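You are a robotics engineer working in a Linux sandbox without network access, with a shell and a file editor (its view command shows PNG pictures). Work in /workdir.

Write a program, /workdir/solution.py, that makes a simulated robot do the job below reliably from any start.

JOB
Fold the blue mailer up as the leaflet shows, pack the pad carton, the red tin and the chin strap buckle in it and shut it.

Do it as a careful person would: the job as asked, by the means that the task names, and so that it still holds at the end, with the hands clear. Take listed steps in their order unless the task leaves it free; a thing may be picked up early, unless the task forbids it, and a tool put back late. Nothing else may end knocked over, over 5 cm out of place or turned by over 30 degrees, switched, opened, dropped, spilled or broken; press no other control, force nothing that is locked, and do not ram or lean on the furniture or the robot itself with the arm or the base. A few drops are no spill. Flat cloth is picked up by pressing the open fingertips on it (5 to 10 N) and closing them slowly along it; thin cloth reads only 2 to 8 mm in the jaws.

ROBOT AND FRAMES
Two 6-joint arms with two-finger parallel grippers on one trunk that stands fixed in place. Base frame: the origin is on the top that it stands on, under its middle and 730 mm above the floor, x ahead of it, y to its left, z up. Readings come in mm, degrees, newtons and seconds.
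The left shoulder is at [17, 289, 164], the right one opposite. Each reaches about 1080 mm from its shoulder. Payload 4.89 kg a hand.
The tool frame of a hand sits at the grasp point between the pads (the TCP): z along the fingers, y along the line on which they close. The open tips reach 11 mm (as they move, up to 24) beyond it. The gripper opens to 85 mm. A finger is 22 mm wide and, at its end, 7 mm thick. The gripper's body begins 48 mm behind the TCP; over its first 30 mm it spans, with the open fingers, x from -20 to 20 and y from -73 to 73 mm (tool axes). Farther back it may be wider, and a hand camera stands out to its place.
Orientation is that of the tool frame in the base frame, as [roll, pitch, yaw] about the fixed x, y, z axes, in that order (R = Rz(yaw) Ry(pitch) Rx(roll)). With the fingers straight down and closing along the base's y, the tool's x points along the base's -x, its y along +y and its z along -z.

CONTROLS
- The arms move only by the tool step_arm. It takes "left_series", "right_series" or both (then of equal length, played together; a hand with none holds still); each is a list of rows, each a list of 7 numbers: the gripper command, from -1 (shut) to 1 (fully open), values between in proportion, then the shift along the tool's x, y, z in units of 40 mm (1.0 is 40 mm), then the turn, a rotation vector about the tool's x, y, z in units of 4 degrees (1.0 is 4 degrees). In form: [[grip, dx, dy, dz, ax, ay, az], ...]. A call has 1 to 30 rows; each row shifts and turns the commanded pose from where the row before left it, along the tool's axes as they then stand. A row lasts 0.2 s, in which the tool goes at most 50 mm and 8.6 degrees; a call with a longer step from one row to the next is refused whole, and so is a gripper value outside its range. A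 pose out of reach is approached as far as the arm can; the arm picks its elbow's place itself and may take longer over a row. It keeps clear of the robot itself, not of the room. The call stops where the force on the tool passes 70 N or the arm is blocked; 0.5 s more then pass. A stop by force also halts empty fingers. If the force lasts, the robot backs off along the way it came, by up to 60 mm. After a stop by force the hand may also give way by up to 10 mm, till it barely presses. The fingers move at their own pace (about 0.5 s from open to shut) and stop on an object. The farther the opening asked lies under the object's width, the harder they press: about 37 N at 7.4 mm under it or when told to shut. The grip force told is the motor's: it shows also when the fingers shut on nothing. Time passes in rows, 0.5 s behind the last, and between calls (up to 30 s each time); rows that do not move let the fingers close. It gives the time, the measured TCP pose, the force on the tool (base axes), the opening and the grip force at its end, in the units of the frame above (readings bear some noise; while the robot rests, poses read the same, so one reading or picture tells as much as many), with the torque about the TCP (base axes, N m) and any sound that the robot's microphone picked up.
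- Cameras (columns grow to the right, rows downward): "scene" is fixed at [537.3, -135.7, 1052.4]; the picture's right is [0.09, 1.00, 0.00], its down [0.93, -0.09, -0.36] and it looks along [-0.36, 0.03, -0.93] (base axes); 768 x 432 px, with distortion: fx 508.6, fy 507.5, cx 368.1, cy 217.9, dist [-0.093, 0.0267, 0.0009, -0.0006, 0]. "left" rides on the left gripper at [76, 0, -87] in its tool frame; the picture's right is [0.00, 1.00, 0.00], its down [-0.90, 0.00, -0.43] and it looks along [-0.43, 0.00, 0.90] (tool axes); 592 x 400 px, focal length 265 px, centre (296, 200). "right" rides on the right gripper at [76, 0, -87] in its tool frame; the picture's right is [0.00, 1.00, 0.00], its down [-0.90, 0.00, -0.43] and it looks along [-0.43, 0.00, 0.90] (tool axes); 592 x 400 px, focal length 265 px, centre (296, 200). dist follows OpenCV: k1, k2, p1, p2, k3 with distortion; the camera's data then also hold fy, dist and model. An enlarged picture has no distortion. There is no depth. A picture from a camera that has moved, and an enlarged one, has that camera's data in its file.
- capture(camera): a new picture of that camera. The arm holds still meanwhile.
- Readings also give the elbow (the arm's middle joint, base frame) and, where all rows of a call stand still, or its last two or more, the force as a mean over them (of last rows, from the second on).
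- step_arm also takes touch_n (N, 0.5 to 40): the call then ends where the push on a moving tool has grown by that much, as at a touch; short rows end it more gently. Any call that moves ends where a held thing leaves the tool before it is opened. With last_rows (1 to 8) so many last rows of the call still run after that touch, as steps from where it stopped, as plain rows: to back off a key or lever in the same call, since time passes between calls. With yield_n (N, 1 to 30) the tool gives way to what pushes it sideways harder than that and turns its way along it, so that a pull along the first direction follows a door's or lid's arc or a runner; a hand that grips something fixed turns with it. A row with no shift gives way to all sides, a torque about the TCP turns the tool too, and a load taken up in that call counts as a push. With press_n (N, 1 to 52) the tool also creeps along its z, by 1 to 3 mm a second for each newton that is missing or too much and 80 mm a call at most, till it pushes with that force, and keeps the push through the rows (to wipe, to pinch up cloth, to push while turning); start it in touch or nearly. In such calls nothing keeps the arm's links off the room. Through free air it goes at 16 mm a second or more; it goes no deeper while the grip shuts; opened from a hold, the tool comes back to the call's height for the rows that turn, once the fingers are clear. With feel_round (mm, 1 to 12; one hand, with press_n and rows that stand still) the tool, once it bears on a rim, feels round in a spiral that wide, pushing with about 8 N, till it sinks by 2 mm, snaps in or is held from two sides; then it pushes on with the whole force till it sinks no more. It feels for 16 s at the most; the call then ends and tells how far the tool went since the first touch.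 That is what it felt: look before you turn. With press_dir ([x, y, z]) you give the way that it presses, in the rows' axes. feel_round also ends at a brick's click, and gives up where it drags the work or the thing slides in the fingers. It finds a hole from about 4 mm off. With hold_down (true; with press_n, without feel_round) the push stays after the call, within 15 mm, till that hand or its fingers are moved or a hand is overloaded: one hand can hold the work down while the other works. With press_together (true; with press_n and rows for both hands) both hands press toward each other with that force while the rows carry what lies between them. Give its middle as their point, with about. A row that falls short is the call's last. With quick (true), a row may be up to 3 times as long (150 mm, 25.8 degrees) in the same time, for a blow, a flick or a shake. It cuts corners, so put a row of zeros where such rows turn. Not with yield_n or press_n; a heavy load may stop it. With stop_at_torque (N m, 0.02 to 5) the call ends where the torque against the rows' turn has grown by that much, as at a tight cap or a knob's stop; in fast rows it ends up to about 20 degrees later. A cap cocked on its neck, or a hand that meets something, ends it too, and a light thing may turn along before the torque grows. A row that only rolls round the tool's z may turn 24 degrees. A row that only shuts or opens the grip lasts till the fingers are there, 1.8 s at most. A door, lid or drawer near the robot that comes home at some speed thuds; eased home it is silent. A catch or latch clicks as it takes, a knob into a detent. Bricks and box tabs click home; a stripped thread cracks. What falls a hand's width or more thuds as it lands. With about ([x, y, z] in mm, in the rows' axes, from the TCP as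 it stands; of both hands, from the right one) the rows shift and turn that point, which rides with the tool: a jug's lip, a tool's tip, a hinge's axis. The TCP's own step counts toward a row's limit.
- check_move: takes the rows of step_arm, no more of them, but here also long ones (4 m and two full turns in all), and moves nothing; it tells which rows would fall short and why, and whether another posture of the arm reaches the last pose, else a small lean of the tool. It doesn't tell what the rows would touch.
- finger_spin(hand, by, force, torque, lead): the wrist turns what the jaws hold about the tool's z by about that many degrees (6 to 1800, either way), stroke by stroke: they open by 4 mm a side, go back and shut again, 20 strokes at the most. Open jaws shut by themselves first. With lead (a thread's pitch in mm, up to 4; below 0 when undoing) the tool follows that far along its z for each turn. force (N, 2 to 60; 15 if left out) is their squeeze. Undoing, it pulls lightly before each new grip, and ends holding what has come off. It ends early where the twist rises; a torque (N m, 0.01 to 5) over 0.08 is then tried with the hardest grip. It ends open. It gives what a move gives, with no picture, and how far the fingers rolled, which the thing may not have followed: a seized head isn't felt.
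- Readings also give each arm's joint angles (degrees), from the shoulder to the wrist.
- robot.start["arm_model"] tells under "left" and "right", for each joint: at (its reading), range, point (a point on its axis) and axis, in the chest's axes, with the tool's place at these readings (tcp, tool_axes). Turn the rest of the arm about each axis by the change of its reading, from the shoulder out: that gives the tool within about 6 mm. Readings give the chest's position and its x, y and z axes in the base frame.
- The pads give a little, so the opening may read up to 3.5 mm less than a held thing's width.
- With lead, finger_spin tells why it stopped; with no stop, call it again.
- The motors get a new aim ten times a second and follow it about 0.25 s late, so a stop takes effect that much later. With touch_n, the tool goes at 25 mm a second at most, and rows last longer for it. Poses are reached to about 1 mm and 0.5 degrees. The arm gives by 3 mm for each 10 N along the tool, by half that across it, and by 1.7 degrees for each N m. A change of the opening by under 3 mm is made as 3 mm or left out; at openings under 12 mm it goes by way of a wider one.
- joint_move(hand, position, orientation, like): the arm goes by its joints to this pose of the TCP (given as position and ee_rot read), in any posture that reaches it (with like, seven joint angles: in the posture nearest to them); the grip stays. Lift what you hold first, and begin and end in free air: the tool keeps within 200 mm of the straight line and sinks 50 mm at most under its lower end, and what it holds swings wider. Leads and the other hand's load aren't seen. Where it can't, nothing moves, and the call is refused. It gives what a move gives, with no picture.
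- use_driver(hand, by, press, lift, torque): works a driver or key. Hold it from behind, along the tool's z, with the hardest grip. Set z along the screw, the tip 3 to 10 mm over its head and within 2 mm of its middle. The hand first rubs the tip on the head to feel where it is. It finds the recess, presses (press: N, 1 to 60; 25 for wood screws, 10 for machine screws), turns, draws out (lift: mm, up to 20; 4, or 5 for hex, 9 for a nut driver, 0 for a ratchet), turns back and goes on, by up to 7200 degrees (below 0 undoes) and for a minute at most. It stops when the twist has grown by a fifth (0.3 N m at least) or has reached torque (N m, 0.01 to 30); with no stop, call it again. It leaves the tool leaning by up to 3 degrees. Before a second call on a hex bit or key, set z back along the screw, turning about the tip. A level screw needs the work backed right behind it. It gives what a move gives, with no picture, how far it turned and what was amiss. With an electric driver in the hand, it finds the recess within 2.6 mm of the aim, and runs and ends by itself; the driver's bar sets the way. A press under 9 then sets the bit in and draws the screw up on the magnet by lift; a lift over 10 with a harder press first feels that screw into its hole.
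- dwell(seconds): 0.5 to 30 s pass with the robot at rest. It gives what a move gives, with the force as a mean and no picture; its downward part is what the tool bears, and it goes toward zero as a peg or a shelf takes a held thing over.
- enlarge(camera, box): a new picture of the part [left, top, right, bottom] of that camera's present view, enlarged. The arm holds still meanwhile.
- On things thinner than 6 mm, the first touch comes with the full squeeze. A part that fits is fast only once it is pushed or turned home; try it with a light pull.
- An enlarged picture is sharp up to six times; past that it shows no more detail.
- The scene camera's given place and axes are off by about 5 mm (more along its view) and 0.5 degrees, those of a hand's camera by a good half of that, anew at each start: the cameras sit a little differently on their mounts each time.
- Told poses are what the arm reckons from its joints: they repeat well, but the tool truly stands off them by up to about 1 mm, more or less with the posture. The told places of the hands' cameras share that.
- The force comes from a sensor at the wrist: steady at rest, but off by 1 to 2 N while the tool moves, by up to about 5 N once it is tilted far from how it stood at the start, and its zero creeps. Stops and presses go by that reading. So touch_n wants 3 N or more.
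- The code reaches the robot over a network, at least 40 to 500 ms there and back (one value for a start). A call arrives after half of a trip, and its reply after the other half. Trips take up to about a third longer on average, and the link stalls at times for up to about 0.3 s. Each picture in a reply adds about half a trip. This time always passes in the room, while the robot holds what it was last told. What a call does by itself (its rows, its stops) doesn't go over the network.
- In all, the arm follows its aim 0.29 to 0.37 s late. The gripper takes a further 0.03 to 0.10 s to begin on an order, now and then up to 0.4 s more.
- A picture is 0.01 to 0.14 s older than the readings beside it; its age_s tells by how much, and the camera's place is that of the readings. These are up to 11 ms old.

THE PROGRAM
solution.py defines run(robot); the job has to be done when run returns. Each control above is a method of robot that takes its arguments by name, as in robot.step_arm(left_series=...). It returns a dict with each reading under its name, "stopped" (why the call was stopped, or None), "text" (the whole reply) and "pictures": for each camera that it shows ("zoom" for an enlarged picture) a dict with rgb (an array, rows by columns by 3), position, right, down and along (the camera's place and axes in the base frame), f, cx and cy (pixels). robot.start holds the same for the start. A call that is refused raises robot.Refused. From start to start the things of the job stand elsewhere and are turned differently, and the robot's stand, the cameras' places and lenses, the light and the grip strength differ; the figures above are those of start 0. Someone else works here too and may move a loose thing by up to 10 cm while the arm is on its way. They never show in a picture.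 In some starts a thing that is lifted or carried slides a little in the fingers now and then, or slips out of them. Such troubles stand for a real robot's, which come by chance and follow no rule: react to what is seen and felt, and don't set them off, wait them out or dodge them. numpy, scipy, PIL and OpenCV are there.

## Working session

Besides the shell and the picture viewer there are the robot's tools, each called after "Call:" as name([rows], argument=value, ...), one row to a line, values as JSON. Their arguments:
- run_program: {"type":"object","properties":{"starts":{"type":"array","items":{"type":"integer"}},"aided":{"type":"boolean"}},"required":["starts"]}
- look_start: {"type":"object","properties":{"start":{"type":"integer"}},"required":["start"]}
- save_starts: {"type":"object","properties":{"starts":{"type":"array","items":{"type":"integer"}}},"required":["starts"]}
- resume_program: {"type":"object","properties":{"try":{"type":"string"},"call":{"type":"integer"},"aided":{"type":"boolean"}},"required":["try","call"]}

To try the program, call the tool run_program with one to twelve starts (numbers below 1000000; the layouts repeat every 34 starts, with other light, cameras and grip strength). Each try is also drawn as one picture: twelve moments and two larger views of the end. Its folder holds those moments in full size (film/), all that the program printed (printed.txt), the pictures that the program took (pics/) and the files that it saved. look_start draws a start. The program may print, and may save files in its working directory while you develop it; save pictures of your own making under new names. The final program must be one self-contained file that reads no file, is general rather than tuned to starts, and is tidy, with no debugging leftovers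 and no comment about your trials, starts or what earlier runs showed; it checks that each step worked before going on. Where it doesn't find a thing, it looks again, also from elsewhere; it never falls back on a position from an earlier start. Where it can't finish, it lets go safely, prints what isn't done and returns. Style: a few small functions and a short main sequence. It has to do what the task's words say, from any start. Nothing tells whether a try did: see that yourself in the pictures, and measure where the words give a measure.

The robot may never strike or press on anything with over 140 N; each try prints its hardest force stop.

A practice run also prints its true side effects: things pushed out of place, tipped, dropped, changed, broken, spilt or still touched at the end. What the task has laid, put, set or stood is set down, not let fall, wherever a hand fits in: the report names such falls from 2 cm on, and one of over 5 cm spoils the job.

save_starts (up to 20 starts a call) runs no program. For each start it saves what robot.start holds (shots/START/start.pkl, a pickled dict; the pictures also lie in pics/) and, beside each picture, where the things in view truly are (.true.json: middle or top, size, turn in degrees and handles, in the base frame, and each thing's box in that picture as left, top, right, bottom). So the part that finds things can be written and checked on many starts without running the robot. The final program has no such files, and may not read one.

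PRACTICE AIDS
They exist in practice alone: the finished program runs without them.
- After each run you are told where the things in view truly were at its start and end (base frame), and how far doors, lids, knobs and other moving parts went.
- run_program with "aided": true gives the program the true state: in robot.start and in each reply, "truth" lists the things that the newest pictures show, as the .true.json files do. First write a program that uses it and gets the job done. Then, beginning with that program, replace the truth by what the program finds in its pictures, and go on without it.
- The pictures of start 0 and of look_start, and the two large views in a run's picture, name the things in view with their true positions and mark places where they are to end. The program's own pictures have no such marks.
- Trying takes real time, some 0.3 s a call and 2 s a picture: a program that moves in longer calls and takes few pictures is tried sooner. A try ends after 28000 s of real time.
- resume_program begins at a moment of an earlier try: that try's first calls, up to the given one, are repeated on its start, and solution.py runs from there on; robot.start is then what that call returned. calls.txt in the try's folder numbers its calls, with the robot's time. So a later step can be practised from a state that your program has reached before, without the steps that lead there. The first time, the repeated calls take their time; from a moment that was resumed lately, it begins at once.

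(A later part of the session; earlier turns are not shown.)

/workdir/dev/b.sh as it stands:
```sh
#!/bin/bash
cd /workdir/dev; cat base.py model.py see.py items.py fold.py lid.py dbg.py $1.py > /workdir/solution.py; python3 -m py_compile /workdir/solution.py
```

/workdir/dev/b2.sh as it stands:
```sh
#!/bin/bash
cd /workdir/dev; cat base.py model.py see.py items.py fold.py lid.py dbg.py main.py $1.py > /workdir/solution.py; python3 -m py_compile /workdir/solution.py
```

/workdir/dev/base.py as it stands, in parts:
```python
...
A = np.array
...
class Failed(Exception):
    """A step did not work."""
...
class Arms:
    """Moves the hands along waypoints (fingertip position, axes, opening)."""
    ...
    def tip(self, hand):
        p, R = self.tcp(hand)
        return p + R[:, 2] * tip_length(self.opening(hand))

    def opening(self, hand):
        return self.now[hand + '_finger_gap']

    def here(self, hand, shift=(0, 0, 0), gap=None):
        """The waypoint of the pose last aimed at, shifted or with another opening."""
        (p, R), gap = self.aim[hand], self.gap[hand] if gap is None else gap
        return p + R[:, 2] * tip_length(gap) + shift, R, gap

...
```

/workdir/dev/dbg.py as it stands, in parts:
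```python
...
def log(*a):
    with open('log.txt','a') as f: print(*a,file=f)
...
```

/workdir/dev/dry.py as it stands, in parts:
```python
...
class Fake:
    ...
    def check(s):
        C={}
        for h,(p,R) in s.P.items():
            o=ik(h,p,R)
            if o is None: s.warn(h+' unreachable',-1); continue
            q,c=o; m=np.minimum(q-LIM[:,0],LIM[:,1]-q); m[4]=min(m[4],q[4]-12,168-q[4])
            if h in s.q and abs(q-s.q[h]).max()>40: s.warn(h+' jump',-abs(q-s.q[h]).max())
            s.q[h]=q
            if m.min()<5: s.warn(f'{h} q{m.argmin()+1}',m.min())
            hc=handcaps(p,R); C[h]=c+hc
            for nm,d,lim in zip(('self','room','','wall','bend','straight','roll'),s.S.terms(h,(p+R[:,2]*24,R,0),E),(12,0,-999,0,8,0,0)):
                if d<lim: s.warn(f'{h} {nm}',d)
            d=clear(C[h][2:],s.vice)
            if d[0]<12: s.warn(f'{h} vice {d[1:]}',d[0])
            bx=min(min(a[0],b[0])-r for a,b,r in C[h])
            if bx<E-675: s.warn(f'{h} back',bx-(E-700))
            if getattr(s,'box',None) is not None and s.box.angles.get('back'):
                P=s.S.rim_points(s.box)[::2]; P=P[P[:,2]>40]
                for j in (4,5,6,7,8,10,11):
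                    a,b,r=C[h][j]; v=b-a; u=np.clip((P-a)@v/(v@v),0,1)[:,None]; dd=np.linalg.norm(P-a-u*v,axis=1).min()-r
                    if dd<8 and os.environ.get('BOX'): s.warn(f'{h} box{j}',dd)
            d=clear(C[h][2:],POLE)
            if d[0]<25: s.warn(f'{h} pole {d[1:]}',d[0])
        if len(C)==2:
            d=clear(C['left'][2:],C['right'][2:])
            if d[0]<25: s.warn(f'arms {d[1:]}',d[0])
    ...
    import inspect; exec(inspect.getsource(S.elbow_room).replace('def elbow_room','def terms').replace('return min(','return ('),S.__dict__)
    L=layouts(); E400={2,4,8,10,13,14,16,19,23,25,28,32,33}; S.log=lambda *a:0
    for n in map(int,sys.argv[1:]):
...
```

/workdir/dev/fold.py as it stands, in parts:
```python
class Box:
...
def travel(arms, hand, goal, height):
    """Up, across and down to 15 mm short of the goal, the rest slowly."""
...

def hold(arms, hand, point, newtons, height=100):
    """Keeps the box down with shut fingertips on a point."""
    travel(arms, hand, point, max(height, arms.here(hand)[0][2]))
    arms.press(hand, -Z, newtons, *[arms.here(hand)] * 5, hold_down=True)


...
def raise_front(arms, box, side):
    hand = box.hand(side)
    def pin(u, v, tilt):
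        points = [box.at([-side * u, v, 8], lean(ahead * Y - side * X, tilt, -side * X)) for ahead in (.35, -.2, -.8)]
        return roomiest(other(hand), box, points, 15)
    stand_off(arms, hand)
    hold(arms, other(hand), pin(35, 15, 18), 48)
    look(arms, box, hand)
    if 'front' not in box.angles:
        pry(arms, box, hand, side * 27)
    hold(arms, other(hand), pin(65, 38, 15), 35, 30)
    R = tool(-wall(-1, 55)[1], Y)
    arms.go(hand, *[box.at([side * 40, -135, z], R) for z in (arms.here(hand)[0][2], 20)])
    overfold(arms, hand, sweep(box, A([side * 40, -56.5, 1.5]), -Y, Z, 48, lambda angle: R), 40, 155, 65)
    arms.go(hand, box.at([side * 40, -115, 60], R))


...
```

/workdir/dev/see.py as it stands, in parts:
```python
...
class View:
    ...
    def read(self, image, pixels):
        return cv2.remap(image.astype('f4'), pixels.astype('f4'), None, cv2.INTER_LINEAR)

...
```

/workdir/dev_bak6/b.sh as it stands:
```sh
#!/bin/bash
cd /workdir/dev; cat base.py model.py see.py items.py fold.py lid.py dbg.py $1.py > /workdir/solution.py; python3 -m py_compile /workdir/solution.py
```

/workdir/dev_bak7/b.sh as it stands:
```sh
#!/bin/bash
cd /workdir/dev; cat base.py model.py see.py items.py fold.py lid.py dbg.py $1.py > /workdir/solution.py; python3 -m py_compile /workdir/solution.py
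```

```bash
cd /workdir; cat dev/dsum.sh; nproc; sed -e "s/(12,0,-999,0,8,0,0)/(-99,-99,-999,20,-99,-99,-99)/" -e "s/if not(k\[0\].endswith.*: print/if k[0].endswith('wall'): print/" dev/dry.py > dev/dryw.py; time (seq 0 33 | xargs -P 4 -n 3 python3 dev/dryw.py > tmp/dryw.txt 2>&1); awk '/^start/{s=$2} /wall/{print $3, s, $1, $4}' tmp/dryw.txt | sort -n | head -50
```

```text
#!/bin/bash
cd /workdir; (python3 dev/dry.py $(seq 0 16) > tmp/o1.txt & python3 dev/dry.py $(seq 17 33) > tmp/o2.txt; wait); cat tmp/o1.txt tmp/o2.txt | sed -E 's/run:[0-9]+>//; s/(attempt|persist|<lambda>):[0-9]+>//g' | awk '/^start/{s=$2;next}{k=$1" "$2" "$4; if($1=="arms"){k=$1" "$3;v=$2}else v=$3; a[k]=a[k]" "s":"v} END{for(k in a) print k, a[k]}' | sort | cut -c1-260
2
0 4 left run:1372>raise_front:1042>hold:961
9 15 left run:1372>pack:826>handle:793
9 24 right run:1372>folded:467>view_box:437
9 24 right run:1372>raise_back:1055>settle:1000
9 24 right run:1372>raise_front:1043>look:444
10 23 right run:1372>folded:467>view_box:437
10 23 right run:1372>raise_back:1055>settle:1000
10 23 right run:1372>raise_front:1043>look:444
11 32 left run:1372>pack:826>handle:793
12 15 left run:1372>clear_way:819>handle:799
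12 30 left run:1372>pack:826>handle:793
13 23 left run:1372>pack:826>handle:793
13 8 right run:1372>folded:467>view_box:437
13 8 right run:1372>raise_front:1043>look:444
16 30 left run:1372>clear_way:819>handle:799
17 32 left run:1372>clear_way:819>handle:799
18 2 left run:1372>pack:826>handle:793
18 28 right run:1372>clear_way:819>handle:799
19 0 right run:1372>fold_ears:1084>travel:954
19 1 right run:1372>fold_ears:1084>travel:954
19 11 right run:1372>fold_ears:1084>travel:954
19 12 right run:1372>fold_ears:1084>travel:954
19 15 right run:1372>fold_ears:1084>travel:954
19 17 right run:1372>fold_ears:1084>travel:954
19 18 right run:1372>fold_ears:1084>travel:954
19 20 right run:1372>fold_ears:1084>travel:954
19 21 right run:1372>fold_ears:1084>travel:954
19 22 right run:1372>fold_ears:1084>travel:954
19 23 left run:1372>clear_way:819>handle:799
19 24 right run:1372>fold_ears:1084>travel:954
19 26 right run:1372>fold_ears:1084>travel:954
19 27 right run:1372>fold_ears:1084>travel:954
19 28 right run:1372>pack:826>handle:791
19 29 right run:1372>fold_ears:1084>travel:954
19 3 right run:1372>fold_ears:1084>travel:954
19 30 right run:1372>fold_ears:1084>travel:954
19 31 right run:1372>fold_ears:1084>travel:954
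19 5 right run:1372>fold_ears:1084>travel:954
19 6 right run:1372>fold_ears:1084>travel:954
19 7 right run:1372>fold_ears:1084>travel:954
19 9 right run:1372>fold_ears:1084>travel:954
20 16 left run:1372>pack:826>handle:793
real	5m20.340s
user	10m34.254s
sys	0m0.707s
```

```bash
cd /workdir; python3 - <<'EOF'
def sub(f,a,b,n=1):
    s=open(f).read(); assert s.count(a)>=1,(f,a); open(f,'w').write(s.replace(a,b) if n==0 else s.replace(a,b,n))
sub('dev/fold.py','''def hold(arms, hand, point, newtons, height=100):''','''def hold(arms, hand, point, newtons, height=None):''')
sub('dev/fold.py','''travel(arms, hand, point, max(height, arms.here(hand)[0][2]))''','''travel(arms, hand, point, height or max(100, arms.here(hand)[0][2]))''')
sub('dev/fold.py','''pin(35, 15, 18), 48)''','''pin(35, 15, 18), 48, 150)''')
sub('dev/dry.py','23,25,28,32,33}','23,25,27,28,32,33}')
sub('dev/dryw.py','23,25,28,32,33}','23,25,27,28,32,33}')
EOF
grep -n "hold(" dev/{fold,lid,items}.py; dev/b.sh main; python3 dev/dry.py 4 27 & python3 dev/dryw.py 4 27; wait
cat > dev/e16.py <<'EOF'

def fold(*a):
    raise Failed('harness end')
_go=Arms.move; fired=[]
def move(self,ways,*a,**k):
    try:
        r=_go(self,ways,*a,**k)
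        if k.get('touch_n')==5 and not fired:
            fired.append(1); raise Failed('harness mishap')
        return r
    finally:
        for h in ways:
            if self.robot.n>26: log('   mv',self.robot.n,h[0],f"t={self.now['t']:.0f}",self.tip(h),A(self.now[h+'_ee_rot']),'F',A(self.now[h+'_contact_force']),'el',A(self.now[h+'_elbow']),'g',self.opening(h))
Arms.move=move
EOF
dev/b2.sh e16
```

```text
dev/fold.py:129:def hold(arms, hand, point, newtons, height=None):
dev/fold.py:212:    hold(arms, other(hand), pin(35, 15, 18), 48, 150)
dev/fold.py:216:    hold(arms, other(hand), pin(65, 38, 15), 35, 30)
dev/fold.py:232:    hold(arms, other(hand), box.at([-50, -22, 8], lean(-X, 15, -X)), 35)
dev/fold.py:237:    hold(arms, other(hand), box.at([-190, 0, 8], lean(1.5 * Y - X, 20, -X)), 45)
dev/fold.py:246:    hold(arms, other(hand), box.at([-side * 45, -8, 8], lean(-side * X, 15, -side * X)), 46)
dev/lid.py:62:    hold(arms, other(hand), box.at([-side * 98, -15, 70], lean(-side * X, 18, -side * X)), 35); show(arms,box,'ridge held')
dev/items.py:186:def choose_hold(item, others, far, box, packing):
dev/items.py:298:    pose, width, to = choose_hold(item, others, far, box, packing)
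start 4 t 912 calls 360
   left room -18 run:1372>find_things:1329>survey:392
   left vice 1 run:1372>find_things:1329>survey:392
   arms 22 run:1372>fold_side:1156>tilt_side:1096
start 27 t 974 calls 385
   arms 22 run:1372>fold_side:1156>tilt_side:1096
start 4 t 912 calls 360
start 27 t 974 calls 385
   right wall 7 run:1372>raise_front:1043>look:444
   right wall 7 run:1372>folded:467>view_box:437
   right wall 7 run:1372>raise_back:1055>settle:1000
```

Call:
run_program(starts=[129], aided=true)

```text
start 129: the program ran to its end; ended at 116 s after 53 calls; force stops 0; side effects: none; picture: runs/063_start129/film.png
truly, at the start (base frame, mm): blue mailer middle [246.0, -157.0, 2.0], turned 55.0 degrees; pad carton middle [273.0, -511.0, 9.0], turned -122.0 degrees; blue mailer inside top [242.0, -155.0, 3.0], turned 55.0 degrees; red tin middle [198.0, 167.0, 9.0], turned 121.0 degrees; chin strap buckle middle [104.0, 205.0, 8.0], turned -42.0 degrees; blue mailer right inner wall middle [358.0, 2.0, 2.0], turned to 0.0 degrees (shut 90.0, open 0.0); blue mailer right front ear middle [383.0, -113.0, 2.0], turned to -0.0 degrees (shut 90.0, open 0.0); blue mailer right wall top middle [338.0, -26.0, 2.0], turned to 0.0 degrees (shut 90.0, open 0.0); blue mailer right outer wall middle [318.0, -55.0, 2.0], turned to -0.0 degrees (shut 90.0, open 0.0); blue mailer left front ear middle [250.0, -301.0, 2.0], turned to -0.0 degrees (shut 90.0, open 0.0)
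truly, at the end (base frame, mm): blue mailer middle [246.0, -157.0, 2.0], turned 55.0 degrees; pad carton middle [273.0, -511.0, 9.0], turned -122.0 degrees; blue mailer inside top [242.0, -155.0, 3.0], turned 55.0 degrees; red tin middle [245.0, 260.0, 9.0], turned 151.0 degrees; chin strap buckle middle [104.0, 205.0, 8.0], turned -42.0 degrees; vice screw bar middle [430.0, 378.0, 216.0], turned to -0.0 degrees (shut 0.0, open 200.0); blue mailer front wall middle [317.0, -208.0, 2.0], turned to 0.0 degrees (shut 90.0, open 0.0); blue mailer right front ear middle [383.0, -113.0, 2.0], turned to -0.0 degrees (shut 90.0, open 0.0); blue mailer right inner wall middle [358.0, 2.0, 2.0], turned to 0.0 degrees (shut 90.0, open 0.0); blue mailer left front ear middle [250.0, -301.0, 2.0], turned to -0.0 degrees (shut 90.0, open 0.0); blue mailer right wall top middle [338.0, -26.0, 2.0], turned to 0.0 degrees (shut 90.0, open 0.0); blue mailer right outer wall middle [318.0, -55.0, 2.0], turned to -0.0 degrees (shut 90.0, open 0.0); blue mailer left outer wall middle [174.0, -259.0, 2.0], turned to -0.0 degrees (shut 90.0, open 0.0); blue mailer right back ear middle [241.0, -13.0, 2.0], turned to 0.0 degrees (shut 90.0, open 0.0); blue mailer left wall top middle [153.0, -288.0, 2.0], turned to 0.0 degrees (shut 90.0, open 0.0); blue mailer back wall middle [174.0, -106.0, 2.0], turned to -0.0 degrees (shut 90.0, open 0.0)
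truly, parts that move: blue mailer right inner wall turns from 90 (shut) to 0 (open) degrees: 0 at the start, 0 to 0 on the way, 0 at the end; blue mailer right front ear turns from 90 (shut) to 0 (open) degrees: -0 at the start, -0 to -0 on the way, -0 at the end; blue mailer right wall top turns from 90 (shut) to 0 (open) degrees: 0 at the start, 0 to 0 on the way, 0 at the end; blue mailer right outer wall turns from 90 (shut) to 0 (open) degrees: -0 at the start, -0 to -0 on the way, -0 at the end; blue mailer left front ear turns from 90 (shut) to 0 (open) degrees: -0 at the start, -0 to -0 on the way, -0 at the end; blue mailer front wall turns from 90 (shut) to 0 (open) degrees: 0 at the start, 0 to 0 on the way, 0 at the end; blue mailer right back ear turns from 90 (shut) to 0 (open) degrees: 0 at the start, 0 to 0 on the way, 0 at the end; blue mailer right lid wing turns from 90 (shut) to 0 (open) degrees: 0 at the start, 0 to 0 on the way, 0 at the end
Interrupted: harness mishap
Stopped: harness end. Not done: raising the front wall, raising the back wall, turning ears in, turning ears in, rolling the right wall in, rolling the left wall in, packing the pad carton, packing the red tin, packing the chin strap buckle, folding a wing, folding the tuck, folding a wing, shutting the lid
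```

```bash
cd /workdir; sed -n 5,30p runs/063_start129/log.txt | cut -c1-170
```

```text
  find chin strap buckle 0.7 [103 204] 140.5
== clearing the way
hold red tin [197 168   0   0  15] 44 [243 260   0  30  15]
  find red tin 0.81 [197 167] 0
#26 gripped 21.6 t=60 l[238.7 224.9 7.9] F[-0.6 0.4 -2.1] g44.1 | M[246.0 -157.0 2.0] 55.0 tilt 0 
  MOVED 27 red tin [199.0, 167.0, 14.0] 121.0 -> [245.0, 260.0, 37.0] 151.0 0
   mv 27 l t=62 [244.5 259.3  31.6] [179.8  14.9  29.9] F [-1.6 -1.5 -2.2] el [-103.   407.9  556. ] g 44.1
  MOVED 28 red tin [245.0, 260.0, 37.0] 151.0 -> [246.0, 260.0, 25.0] 151.0 0
   mv 28 l t=63 [244.7 259.1  19.5] [179.7  14.9  29.9] F [-0.9 -0.3 -2.1] el [-88.1 408.  562. ] g 44.1
  MOVED 29 red tin [246.0, 260.0, 25.0] 151.0 -> [245.0, 260.0, 10.0] 151.0 0
   mv 29 l t=65 [244.4 258.9   4.2] [179.7  14.9  29.9] F [-0.7 -0.7 -1.5] el [-65.1 409.  569.9] g 44.1
PRINT Interrupted: harness mishap
   mv 30 l t=66 [244.5 259.    4.2] [179.7  14.9  29.9] F [-1.  -0.7 -1.7] el [-65.1 409.  569.9] g 44.1
   mv 31 l t=68 [260.8 269.   75.1] [179.7  14.8  29.9] F [-1.9 -0.4 -2.1] el [-128.   400.2  545.2] g 59.7
   mv 32 l t=75 [247.   85.6 127.6] [ 179.8   14.8 -162.1] F [ 2.4  1.3 -0.4] el [  5.1 474.8 582. ] g 59.7
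   mv 33 l t=76 [247.2  85.4 250.3] [ 180.     0.1 -162.4] F [ 0.3  0.6 -1.5] el [-42.2 497.9 568.9] g 59.7
   mv 34 l t=78 [460.6 300.3 249.8] [179.9  -0.3 179.9] F [ 0.1 -0.6 -0.9] el [-28.8 409.8 579. ] g 0.0
   mv 35 r t=83 [ 281.2 -255.9  250.1] [-179.9    0.1  -34.7] F [0.3 0.1 0.3] el [-190.  -445.   506.9] g 85.3
#36 LOOK r t=83 mv 0.2 0.83/188 err [-0.3 -1.2] 0.0 | M[246.0 -157.0 2.0] 55.0 tilt 0 
   mv 37 l t=89 [429.9 209.7 380.2] [180.    0.1 179.8] F [ 0.7  0.4 -0.3] el [-25. 430. 580.] g 85.3
   mv 37 r t=89 [ 429.6 -289.6  380.5] [-179.9    0.1  180. ] F [ 0.1  0.  -0.1] el [ -59.2 -412.   571.8] g 85.3
   mv 38 l t=93 [302.2 135.6 307.3] [-179.9   15.2  -90.3] F [1.7 0.6 0.9] el [-12.8 467.  580. ] g 85.3
   mv 40 l t=96 [320.8   5.1 284.5] [179.8  -0.3 179.7] F [ 0.5  0.2 -0.8] el [ 44.1 424.9 589.2] g 85.3
   mv 42 l t=100 [271.6   5.2 284.8] [-180.     0.1   89.6] F [ 0.5  0.1 -0.8] el [ 25.1 447.2 587. ] g 85.3
   mv 44 l t=103 [412.4 164.5 338.9] [179.8  20.2  14.7] F [-1.4 -1.1 -1.5] el [ 47.9 415.1 589. ] g 85.3
   mv 46 r t=106 [ 301.6 -215.3  308. ] [179.8  14.9  90.1] F [0.8 0.1 0.3] el [ -82.1 -483.1  560.1] g 85.3
```

```bash
cd /workdir; dev/b.sh main; cat dev/q.sh
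```

```text
#!/bin/bash
# short report of a run: dev/q.sh 046
for r in /workdir/runs/$1*; do echo "--- $(basename $r)"; /workdir/dev/p.sh 260 $r | grep -E "${2:-PRINT|STOP|NOTE|mv None|in box at.*\[ ?-?[0-9]{1,2}\.[0-9]? +-?[0-9]{1,2}\.|real}" | sed -E 's/; the commanded pose.*//; s/\(the readings are from after the stop\)//' | cut -c1-${3:-170}; done
```

Call:
run_program(starts=[204,206,208,209,210,213,217,219,221,232,235,236], aided=true)

```text
start 204: the program ran to its end; ended at 1070 s after 416 calls; force stops 0; side effects: none; picture: runs/064_start204/film.png
truly, at the start (base frame, mm): blue mailer middle [175.0, -87.0, 2.0], turned 60.0 degrees; pad carton middle [214.0, -429.0, 9.0], turned 128.0 degrees; blue mailer inside top [171.0, -85.0, 3.0], turned 60.0 degrees; red tin middle [255.0, 253.0, 9.0], turned 139.0 degrees; chin strap buckle middle [161.0, 295.0, 8.0], turned -29.0 degrees; vice screw bar middle [380.0, 428.0, 216.0], turned to -0.0 degrees (shut 0.0, open 200.0); vice jaw middle [380.0, 502.0, 240.0], slid to -0.0 (shut 0.0, open 80.0); blue mailer right inner wall middle [272.0, 81.0, 2.0], turned to 0.0 degrees (shut 90.0, open 0.0); blue mailer right wall top middle [255.0, 51.0, 2.0], turned to 0.0 degrees (shut 90.0, open 0.0); blue mailer right front ear middle [307.0, -31.0, 2.0], turned to -0.0 degrees (shut 90.0, open 0.0); blue mailer right outer wall middle [237.0, 21.0, 2.0], turned to -0.0 degrees (shut 90.0, open 0.0)
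truly, at the end (base frame, mm): blue mailer middle [260.0, -52.0, 2.0], turned -76.0 degrees; pad carton middle [268.0, -102.0, 12.0], turned 17.0 degrees; blue mailer inside top [264.0, -51.0, 3.0], turned -76.0 degrees; red tin middle [266.0, 10.0, 12.0], turned -50.0 degrees; chin strap buckle middle [249.0, -42.0, 11.0], turned -164.0 degrees; vice screw bar middle [380.0, 428.0, 216.0], turned to -0.0 degrees (shut 0.0, open 200.0); blue mailer right wall top middle [281.0, -139.0, 65.0], turned to 87.8 degrees (shut 90.0, open 0.0); blue mailer right outer wall middle [282.0, -143.0, 33.0], turned to 89.6 degrees (shut 90.0, open 0.0); blue mailer right lid wing middle [281.0, -131.0, 39.0], turned to 90.3 degrees (shut 90.0, open 0.0); blue mailer right inner wall middle [281.0, -136.0, 34.0], turned to 91.5 degrees (shut 90.0, open 0.0); blue mailer right front ear middle [251.0, -147.0, 32.0], turned to 89.5 degrees (shut 90.0, open 0.0); blue mailer lid middle [260.0, -52.0, 62.0], turned to 91.4 degrees (shut 90.0, open 0.0); blue mailer back wall middle [314.0, -38.0, 33.0], turned to 90.9 degrees (shut 90.0, open 0.0); blue mailer left wall top middle [238.0, 36.0, 65.0], turned to 88.3 degrees (shut 90.0, open 0.0); blue mailer tuck flap middle [208.0, -65.0, 32.0], turned to 88.2 degrees (shut 90.0, open 0.0); blue mailer front wall middle [204.0, -66.0, 33.0], turned to 89.2 degrees (shut 90.0, open 0.0)
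truly, parts that move: vice screw bar turns from 0 (shut) to 200 (open) degrees: -0 at the start, -0 to -0 on the way, -0 at the end; vice jaw slides from 0 (shut) to 80 (open) mm: -0 at the start, -0 to -0 on the way, -0 at the end; blue mailer right inner wall turns from 90 (shut) to 0 (open) degrees: 0 at the start, 0 to 107.3 on the way, 91.5 at the end; blue mailer right wall top turns from 90 (shut) to 0 (open) degrees: 0 at the start, 0 to 98.7 on the way, 87.8 at the end; blue mailer right front ear turns from 90 (shut) to 0 (open) degrees: -0 at the start, -27.9 to 148 on the way, 89.5 at the end; blue mailer right outer wall turns from 90 (shut) to 0 (open) degrees: -0 at the start, -0 to 90.4 on the way, 89.6 at the end; blue mailer right back ear turns from 90 (shut) to 0 (open) degrees: 0 at the start, -41.2 to 144.1 on the way, 89.5 at the end; blue mailer right lid wing turns from 90 (shut) to 0 (open) degrees: 0 at the start, 0 to 156.5 on the way, 90.3 at the end
The mailer is folded, packed and shut.

start 206: the program ran to its end; ended at 1099 s after 400 calls; force stops 0; side effects: none; picture: runs/064_start206/film.png
truly, at the start (base frame, mm): blue mailer middle [228.0, -16.0, 2.0], turned 87.0 degrees; pad carton middle [262.0, -329.0, 9.0], turned -100.0 degrees; blue mailer inside top [224.0, -16.0, 3.0], turned 87.0 degrees; red tin middle [214.0, 319.0, 9.0], turned 8.0 degrees; chin strap buckle middle [90.0, 266.0, 8.0], turned 80.0 degrees; vice screw bar middle [430.0, 478.0, 216.0], turned to -0.0 degrees (shut 0.0, open 200.0); vice jaw middle [430.0, 553.0, 240.0], slid to -0.0 (shut 0.0, open 80.0); blue mailer left front ear middle [309.0, -135.0, 2.0], turned to -0.0 degrees (shut 90.0, open 0.0); blue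 mailer front wall middle [315.0, -20.0, 2.0], turned to 0.0 degrees (shut 90.0, open 0.0); blue mailer right front ear middle [319.0, 95.0, 2.0], turned to -0.0 degrees (shut 90.0, open 0.0); blue mailer right inner wall middle [236.0, 178.0, 2.0], turned to 0.0 degrees (shut 90.0, open 0.0); blue mailer right wall top middle [235.0, 144.0, 2.0], turned to 0.0 degrees (shut 90.0, open 0.0)
truly, at the end (base frame, mm): blue mailer middle [308.0, -49.0, 2.0], turned -76.0 degrees; pad carton middle [321.0, -98.0, 12.0], turned 19.0 degrees; blue mailer inside top [312.0, -48.0, 3.0], turned -76.0 degrees; red tin middle [316.0, 10.0, 12.0], turned -122.0 degrees; chin strap buckle middle [297.0, -40.0, 11.0], turned -165.0 degrees; vice screw bar middle [430.0, 478.0, 216.0], turned to -0.0 degrees (shut 0.0, open 200.0); vice jaw middle [430.0, 553.0, 240.0], slid to -0.0 (shut 0.0, open 80.0); blue mailer right wall top middle [330.0, -137.0, 65.0], turned to 87.5 degrees (shut 90.0, open 0.0); blue mailer right outer wall middle [330.0, -140.0, 33.0], turned to 89.6 degrees (shut 90.0, open 0.0); blue mailer right lid wing middle [329.0, -128.0, 39.0], turned to 91.0 degrees (shut 90.0, open 0.0); blue mailer right inner wall middle [329.0, -133.0, 34.0], turned to 91.9 degrees (shut 90.0, open 0.0); blue mailer right front ear middle [299.0, -144.0, 32.0], turned to 89.5 degrees (shut 90.0, open 0.0); blue mailer lid middle [309.0, -49.0, 62.0], turned to 91.4 degrees (shut 90.0, open 0.0); blue mailer left wall top middle [286.0, 38.0, 65.0], turned to 88.2 degrees (shut 90.0, open 0.0); blue mailer back wall middle [362.0, -36.0, 33.0], turned to 90.9 degrees (shut 90.0, open 0.0); blue mailer left outer wall middle [286.0, 42.0, 33.0], turned to 89.6 degrees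 (shut 90.0, open 0.0)
truly, parts that move: vice screw bar turns from 0 (shut) to 200 (open) degrees: -0 at the start, -0 to -0 on the way, -0 at the end; vice jaw slides from 0 (shut) to 80 (open) mm: -0 at the start, -0 to -0 on the way, -0 at the end; blue mailer left front ear turns from 90 (shut) to 0 (open) degrees: -0 at the start, -26.1 to 144.1 on the way, 89.5 at the end; blue mailer front wall turns from 90 (shut) to 0 (open) degrees: 0 at the start, 0 to 145.9 on the way, 89.3 at the end; blue mailer right front ear turns from 90 (shut) to 0 (open) degrees: -0 at the start, -26.1 to 144.1 on the way, 89.5 at the end; blue mailer right inner wall turns from 90 (shut) to 0 (open) degrees: 0 at the start, 0 to 108.5 on the way, 91.9 at the end; blue mailer right wall top turns from 90 (shut) to 0 (open) degrees: 0 at the start, 0 to 99.2 on the way, 87.5 at the end; blue mailer right outer wall turns from 90 (shut) to 0 (open) degrees: -0 at the start, -0 to 90.4 on the way, 89.6 at the end
The mailer is folded, packed and shut.

start 208: the program ran to its end; ended at 725 s after 303 calls; force stops 0; side effects: none; picture: runs/064_start208/film.png
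truly, at the start (base frame, mm): blue mailer middle [232.0, 57.0, 2.0], turned 78.0 degrees; pad carton middle [59.0, -234.0, 9.0], turned -86.0 degrees; blue mailer inside top [228.0, 58.0, 3.0], turned 78.0 degrees; red tin middle [330.0, 318.0, 9.0], turned 106.0 degrees; chin strap buckle middle [129.0, 293.0, 8.0], turned -42.0 degrees; vice screw bar middle [430.0, 478.0, 216.0], turned to -0.0 degrees (shut 0.0, open 200.0); vice jaw middle [430.0, 552.0, 240.0], slid to -0.0 (shut 0.0, open 80.0); blue mailer front wall middle [318.0, 39.0, 2.0], turned to 0.0 degrees (shut 90.0, open 0.0); blue mailer left front ear middle [293.0, -73.0, 2.0], turned to -0.0 degrees (shut 90.0, open 0.0); blue mailer right front ear middle [340.0, 152.0, 2.0], turned to -0.0 degrees (shut 90.0, open 0.0); blue mailer right inner wall middle [272.0, 247.0, 2.0], turned to 0.0 degrees (shut 90.0, open 0.0); blue mailer right wall top middle [265.0, 214.0, 2.0], turned to 0.0 degrees (shut 90.0, open 0.0); blue mailer right outer wall middle [258.0, 179.0, 2.0], turned to -0.0 degrees (shut 90.0, open 0.0); blue mailer left outer wall middle [206.0, -65.0, 2.0], turned to -0.0 degrees (shut 90.0, open 0.0); blue mailer left wall top middle [199.0, -99.0, 2.0], turned to 0.0 degrees (shut 90.0, open 0.0); blue mailer left inner wall middle [192.0, -133.0, 2.0], turned to 0.0 degrees (shut 90.0, open 0.0)
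truly, at the end (base frame, mm): blue mailer middle [328.0, -63.0, 2.0], turned -73.0 degrees; pad carton middle [59.0, -234.0, 9.0], turned -86.0 degrees; blue mailer inside top [332.0, -62.0, 3.0], turned -73.0 degrees; red tin middle [330.0, 318.0, 9.0], turned 106.0 degrees; chin strap buckle middle [129.0, 293.0, 8.0], turned -42.0 degrees; blue mailer tuck flap middle [388.0, -45.0, 202.0], turned to -0.2 degrees (shut 90.0, open 0.0); blue mailer left lid wing middle [356.0, 55.0, 120.0], turned to -1.4 degrees (shut 90.0, open 0.0); blue mailer lid middle [385.0, -46.0, 119.0], turned to -0.9 degrees (shut 90.0, open 0.0); blue mailer left wall top middle [303.0, 24.0, 64.0], turned to 93.1 degrees (shut 90.0, open 0.0); blue mailer right lid wing middle [415.0, -147.0, 120.0], turned to 0.7 degrees (shut 90.0, open 0.0); blue mailer left inner wall middle [304.0, 20.0, 33.0], turned to 86.3 degrees (shut 90.0, open 0.0); blue mailer left outer wall middle [302.0, 27.0, 33.0], turned to 89.6 degrees (shut 90.0, open 0.0); blue mailer back wall middle [383.0, -47.0, 33.0], turned to 89.1 degrees (shut 90.0, open 0.0); blue mailer left front ear middle [272.0, 15.0, 32.0], turned to 89.5 degrees (shut 90.0, open 0.0); blue mailer right wall top middle [354.0, -149.0, 65.0], turned to 88.1 degrees (shut 90.0, open 0.0); blue mailer front wall middle [274.0, -79.0, 33.0], turned to 88.9 degrees (shut 90.0, open 0.0)
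truly, parts that move: vice screw bar turns from 0 (shut) to 200 (open) degrees: -0 at the start, -0 to -0 on the way, -0 at the end; vice jaw slides from 0 (shut) to 80 (open) mm: -0 at the start, -0 to -0 on the way, -0 at the end; blue mailer front wall turns from 90 (shut) to 0 (open) degrees: 0 at the start, 0 to 146.8 on the way, 88.9 at the end; blue mailer left front ear turns from 90 (shut) to 0 (open) degrees: -0 at the start, -27.9 to 145.1 on the way, 89.5 at the end; blue mailer right front ear turns from 90 (shut) to 0 (open) degrees: -0 at the start, -27.9 to 145.3 on the way, 89.5 at the end; blue mailer right inner wall turns from 90 (shut) to 0 (open) degrees: 0 at the start, 0 to 107.5 on the way, 91.2 at the end; blue mailer right wall top turns from 90 (shut) to 0 (open) degrees: 0 at the start, 0 to 99.1 on the way, 88.1 at the end; blue mailer right outer wall turns from 90 (shut) to 0 (open) degrees: -0 at the start, -0 to 90.4 on the way, 89.6 at the end
Stopped: the fold does not show. Not done: rolling the left wall in, packing the pad carton, packing the red tin, packing the chin strap buckle, folding a wing, folding the tuck, folding a wing, shutting the lid

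start 209: the program ran to its end; ended at 1067 s after 435 calls; force stops 0; side effects: none; picture: runs/064_start209/film.png
truly, at the start (base frame, mm): blue mailer middle [225.0, 10.0, 2.0], turned 103.0 degrees; pad carton middle [142.0, -269.0, 9.0], turned 165.0 degrees; blue mailer inside top [221.0, 9.0, 3.0], turned 103.0 degrees; red tin middle [64.0, 159.0, 9.0], turned 12.0 degrees; chin strap buckle middle [267.0, 283.0, 8.0], turned -141.0 degrees; vice screw bar middle [380.0, 528.0, 216.0], turned to -0.0 degrees (shut 0.0, open 200.0); vice jaw middle [380.0, 602.0, 240.0], slid to -0.0 (shut 0.0, open 80.0); blue mailer left front ear middle [336.0, -82.0, 2.0], turned to -0.0 degrees (shut 90.0, open 0.0); blue mailer front wall middle [311.0, 30.0, 2.0], turned to 0.0 degrees (shut 90.0, open 0.0); blue mailer left inner wall middle [269.0, -179.0, 2.0], turned to 0.0 degrees (shut 90.0, open 0.0); blue mailer left wall top middle [261.0, -146.0, 2.0], turned to 0.0 degrees (shut 90.0, open 0.0); sanding block middle [710.0, 728.0, 185.0], turned -6.0 degrees; blue mailer left outer wall middle [253.0, -112.0, 2.0], turned to -0.0 degrees (shut 90.0, open 0.0)
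truly, at the end (base frame, mm): blue mailer middle [260.0, -52.0, 2.0], turned -76.0 degrees; pad carton middle [272.0, -103.0, 12.0], turned 15.0 degrees; blue mailer inside top [264.0, -51.0, 3.0], turned -76.0 degrees; red tin middle [270.0, 11.0, 12.0], turned -159.0 degrees; chin strap buckle middle [253.0, -33.0, 11.0], turned 8.0 degrees; vice screw bar middle [380.0, 528.0, 216.0], turned to -0.0 degrees (shut 0.0, open 200.0); blue mailer right wall top middle [282.0, -140.0, 64.0], turned to 91.2 degrees (shut 90.0, open 0.0); vice jaw middle [380.0, 602.0, 240.0], slid to -0.0 (shut 0.0, open 80.0); blue mailer right outer wall middle [282.0, -143.0, 33.0], turned to 89.6 degrees (shut 90.0, open 0.0); blue mailer right lid wing middle [281.0, -131.0, 39.0], turned to 91.2 degrees (shut 90.0, open 0.0); blue mailer right inner wall middle [281.0, -136.0, 33.0], turned to 88.2 degrees (shut 90.0, open 0.0); blue mailer right front ear middle [251.0, -147.0, 32.0], turned to 89.5 degrees (shut 90.0, open 0.0); blue mailer lid middle [261.0, -52.0, 62.0], turned to 91.4 degrees (shut 90.0, open 0.0); blue mailer back wall middle [314.0, -39.0, 33.0], turned to 90.9 degrees (shut 90.0, open 0.0); blue mailer left wall top middle [238.0, 36.0, 65.0], turned to 88.6 degrees (shut 90.0, open 0.0); blue mailer tuck flap middle [208.0, -65.0, 32.0], turned to 88.1 degrees (shut 90.0, open 0.0)
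truly, parts that move: vice screw bar turns from 0 (shut) to 200 (open) degrees: -0 at the start, -0 to -0 on the way, -0 at the end; vice jaw slides from 0 (shut) to 80 (open) mm: -0 at the start, -0 to -0 on the way, -0 at the end; blue mailer left front ear turns from 90 (shut) to 0 (open) degrees: -0 at the start, -24.7 to 144.3 on the way, 89.5 at the end; blue mailer front wall turns from 90 (shut) to 0 (open) degrees: 0 at the start, 0 to 145.4 on the way, 89.4 at the end; blue mailer left inner wall turns from 90 (shut) to 0 (open) degrees: 0 at the start, 0 to 109.3 on the way, 90.8 at the end; blue mailer left wall top turns from 90 (shut) to 0 (open) degrees: 0 at the start, -0.7 to 99.4 on the way, 88.6 at the end; blue mailer left outer wall turns from 90 (shut) to 0 (open) degrees: -0 at the start, -0 to 90.4 on the way, 89.6 at the end; blue mailer right front ear turns from 90 (shut) to 0 (open) degrees: -0 at the start, -24.7 to 144.2 on the way, 89.5 at the end
The mailer is folded, packed and shut.

start 210: the program ran to its end; ended at 1052 s after 450 calls; force stops 0; side effects: none; picture: runs/064_start210/film.png
truly, at the start (base frame, mm): blue mailer middle [264.0, 57.0, 2.0], turned 92.0 degrees; pad carton middle [83.0, -261.0, 9.0], turned 36.0 degrees; blue mailer inside top [260.0, 57.0, 3.0], turned 92.0 degrees; red tin middle [129.0, 285.0, 9.0], turned 4.0 degrees; chin strap buckle middle [63.0, 272.0, 8.0], turned -91.0 degrees; vice screw bar middle [380.0, 528.0, 216.0], turned to -0.0 degrees (shut 0.0, open 200.0); vice jaw middle [380.0, 602.0, 240.0], slid to -0.0 (shut 0.0, open 80.0); blue mailer left front ear middle [354.0, -55.0, 2.0], turned to -0.0 degrees (shut 90.0, open 0.0); blue mailer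 front wall middle [352.0, 60.0, 2.0], turned to -0.0 degrees (shut 90.0, open 0.0); blue mailer right front ear middle [347.0, 175.0, 2.0], turned to -0.0 degrees (shut 90.0, open 0.0); sanding block middle [710.0, 728.0, 185.0], turned -6.0 degrees; blue mailer left outer wall middle [268.0, -68.0, 2.0], turned to -0.0 degrees (shut 90.0, open 0.0); blue mailer left wall top middle [269.0, -102.0, 2.0], turned to 0.0 degrees (shut 90.0, open 0.0); blue mailer right inner wall middle [258.0, 251.0, 2.0], turned to 0.0 degrees (shut 90.0, open 0.0); blue mailer left inner wall middle [270.0, -137.0, 2.0], turned to 0.0 degrees (shut 90.0, open 0.0); blue mailer right wall top middle [259.0, 217.0, 2.0], turned to 0.0 degrees (shut 90.0, open 0.0)
truly, at the end (base frame, mm): blue mailer middle [260.0, -50.0, 2.0], turned -76.0 degrees; pad carton middle [273.0, -102.0, 12.0], turned -164.0 degrees; blue mailer inside top [264.0, -49.0, 3.0], turned -76.0 degrees; red tin middle [267.0, 10.0, 12.0], turned 163.0 degrees; chin strap buckle middle [250.0, -42.0, 11.0], turned -166.0 degrees; vice screw bar middle [380.0, 528.0, 216.0], turned to -0.0 degrees (shut 0.0, open 200.0); vice jaw middle [380.0, 602.0, 240.0], slid to -0.0 (shut 0.0, open 80.0); blue mailer right wall top middle [282.0, -137.0, 65.0], turned to 88.5 degrees (shut 90.0, open 0.0); blue mailer right outer wall middle [283.0, -141.0, 33.0], turned to 89.6 degrees (shut 90.0, open 0.0); blue mailer right lid wing middle [281.0, -129.0, 39.0], turned to 90.3 degrees (shut 90.0, open 0.0); blue mailer right inner wall middle [281.0, -134.0, 34.0], turned to 90.8 degrees (shut 90.0, open 0.0); blue mailer right front ear middle [251.0, -145.0, 32.0], turned to 89.5 degrees (shut 90.0, open 0.0); blue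 mailer lid middle [261.0, -50.0, 62.0], turned to 91.3 degrees (shut 90.0, open 0.0); blue mailer back wall middle [315.0, -36.0, 33.0], turned to 91.0 degrees (shut 90.0, open 0.0); blue mailer left wall top middle [239.0, 38.0, 65.0], turned to 88.2 degrees (shut 90.0, open 0.0); blue mailer tuck flap middle [208.0, -63.0, 32.0], turned to 88.2 degrees (shut 90.0, open 0.0)
truly, parts that move: vice screw bar turns from 0 (shut) to 200 (open) degrees: -0 at the start, -0 to -0 on the way, -0 at the end; vice jaw slides from 0 (shut) to 80 (open) mm: -0 at the start, -0 to -0 on the way, -0 at the end; blue mailer left front ear turns from 90 (shut) to 0 (open) degrees: -0 at the start, -26.5 to 145.1 on the way, 89.5 at the end; blue mailer front wall turns from 90 (shut) to 0 (open) degrees: -0 at the start, -0 to 146 on the way, 89.2 at the end; blue mailer right front ear turns from 90 (shut) to 0 (open) degrees: -0 at the start, -26.5 to 144.6 on the way, 89.5 at the end; blue mailer left outer wall turns from 90 (shut) to 0 (open) degrees: -0 at the start, -0 to 90.4 on the way, 89.6 at the end; blue mailer left wall top turns from 90 (shut) to 0 (open) degrees: 0 at the start, -0.7 to 99.5 on the way, 88.2 at the end; blue mailer right inner wall turns from 90 (shut) to 0 (open) degrees: 0 at the start, 0 to 108.8 on the way, 90.8 at the end
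The mailer is folded, packed and shut.

start 213: the program ran to its end; ended at 921 s after 385 calls; force stops 0; side effects: none; picture: runs/064_start213/film.png
truly, at the start (base frame, mm): blue mailer middle [260.0, -99.0, 2.0], turned 120.0 degrees; pad carton middle [329.0, -392.0, 9.0], turned 114.0 degrees; blue mailer inside top [256.0, -101.0, 3.0], turned 120.0 degrees; red tin middle [286.0, 184.0, 9.0], turned 63.0 degrees; chin strap buckle middle [66.0, 164.0, 8.0], turned -171.0 degrees; blue mailer front wall middle [336.0, -56.0, 2.0], turned to 0.0 degrees (shut 90.0, open 0.0); blue mailer right front ear middle [278.0, 44.0, 2.0], turned to -0.0 degrees (shut 90.0, open 0.0); blue mailer left front ear middle [392.0, -156.0, 2.0], turned to -0.0 degrees (shut 90.0, open 0.0); blue mailer left inner wall middle [356.0, -268.0, 2.0], turned to 0.0 degrees (shut 90.0, open 0.0); blue mailer left wall top middle [339.0, -238.0, 2.0], turned to 0.0 degrees (shut 90.0, open 0.0)
truly, at the end (base frame, mm): blue mailer middle [308.0, -49.0, 2.0], turned -76.0 degrees; pad carton middle [319.0, -101.0, 12.0], turned 17.0 degrees; blue mailer inside top [312.0, -48.0, 3.0], turned -76.0 degrees; red tin middle [314.0, 8.0, 12.0], turned -93.0 degrees; chin strap buckle middle [296.0, -42.0, 11.0], turned -165.0 degrees; blue mailer right wall top middle [330.0, -137.0, 65.0], turned to 87.4 degrees (shut 90.0, open 0.0); blue mailer right outer wall middle [331.0, -140.0, 33.0], turned to 89.6 degrees (shut 90.0, open 0.0); blue mailer right lid wing middle [329.0, -128.0, 39.0], turned to 90.8 degrees (shut 90.0, open 0.0); blue mailer right inner wall middle [329.0, -133.0, 34.0], turned to 91.9 degrees (shut 90.0, open 0.0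); blue mailer right front ear middle [299.0, -145.0, 32.0], turned to 89.5 degrees (shut 90.0, open 0.0); blue mailer lid middle [308.0, -49.0, 62.0], turned to 91.4 degrees (shut 90.0, open 0.0); blue mailer left wall top middle [285.0, 38.0, 65.0], turned to 89.3 degrees (shut 90.0, open 0.0); blue mailer back wall middle [362.0, -36.0, 33.0], turned to 90.9 degrees (shut 90.0, open 0.0); blue mailer left outer wall middle [285.0, 41.0, 33.0], turned to 89.6 degrees (shut 90.0, open 0.0); blue mailer tuck flap middle [256.0, -63.0, 32.0], turned to 88.1 degrees (shut 90.0, open 0.0); blue mailer front wall middle [253.0, -64.0, 33.0], turned to 89.3 degrees (shut 90.0, open 0.0)
truly, parts that move: blue mailer front wall turns from 90 (shut) to 0 (open) degrees: 0 at the start, 0 to 144.6 on the way, 89.3 at the end; blue mailer right front ear turns from 90 (shut) to 0 (open) degrees: -0 at the start, -22.6 to 144.8 on the way, 89.5 at the end; blue mailer left front ear turns from 90 (shut) to 0 (open) degrees: -0 at the start, -22.6 to 144.6 on the way, 89.5 at the end; blue mailer left inner wall turns from 90 (shut) to 0 (open) degrees: 0 at the start, 0 to 109 on the way, 90.1 at the end; blue mailer left wall top turns from 90 (shut) to 0 (open) degrees: 0 at the start, -0.8 to 99.5 on the way, 89.3 at the end; blue mailer left outer wall turns from 90 (shut) to 0 (open) degrees: -0 at the start, -0 to 90.4 on the way, 89.6 at the end; blue mailer left back ear turns from 90 (shut) to 0 (open) degrees: 0 at the start, -37.3 to 145.8 on the way, 89.5 at the end; blue mailer right inner wall turns from 90 (shut) to 0 (open) degrees: 0 at the start, 0 to 109.9 on the way, 91.9 at the end
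The mailer is folded, packed and shut.

start 217: the program ran to its end; ended at 1057 s after 419 calls; force stops 0; side effects: none; picture: runs/064_start217/film.png
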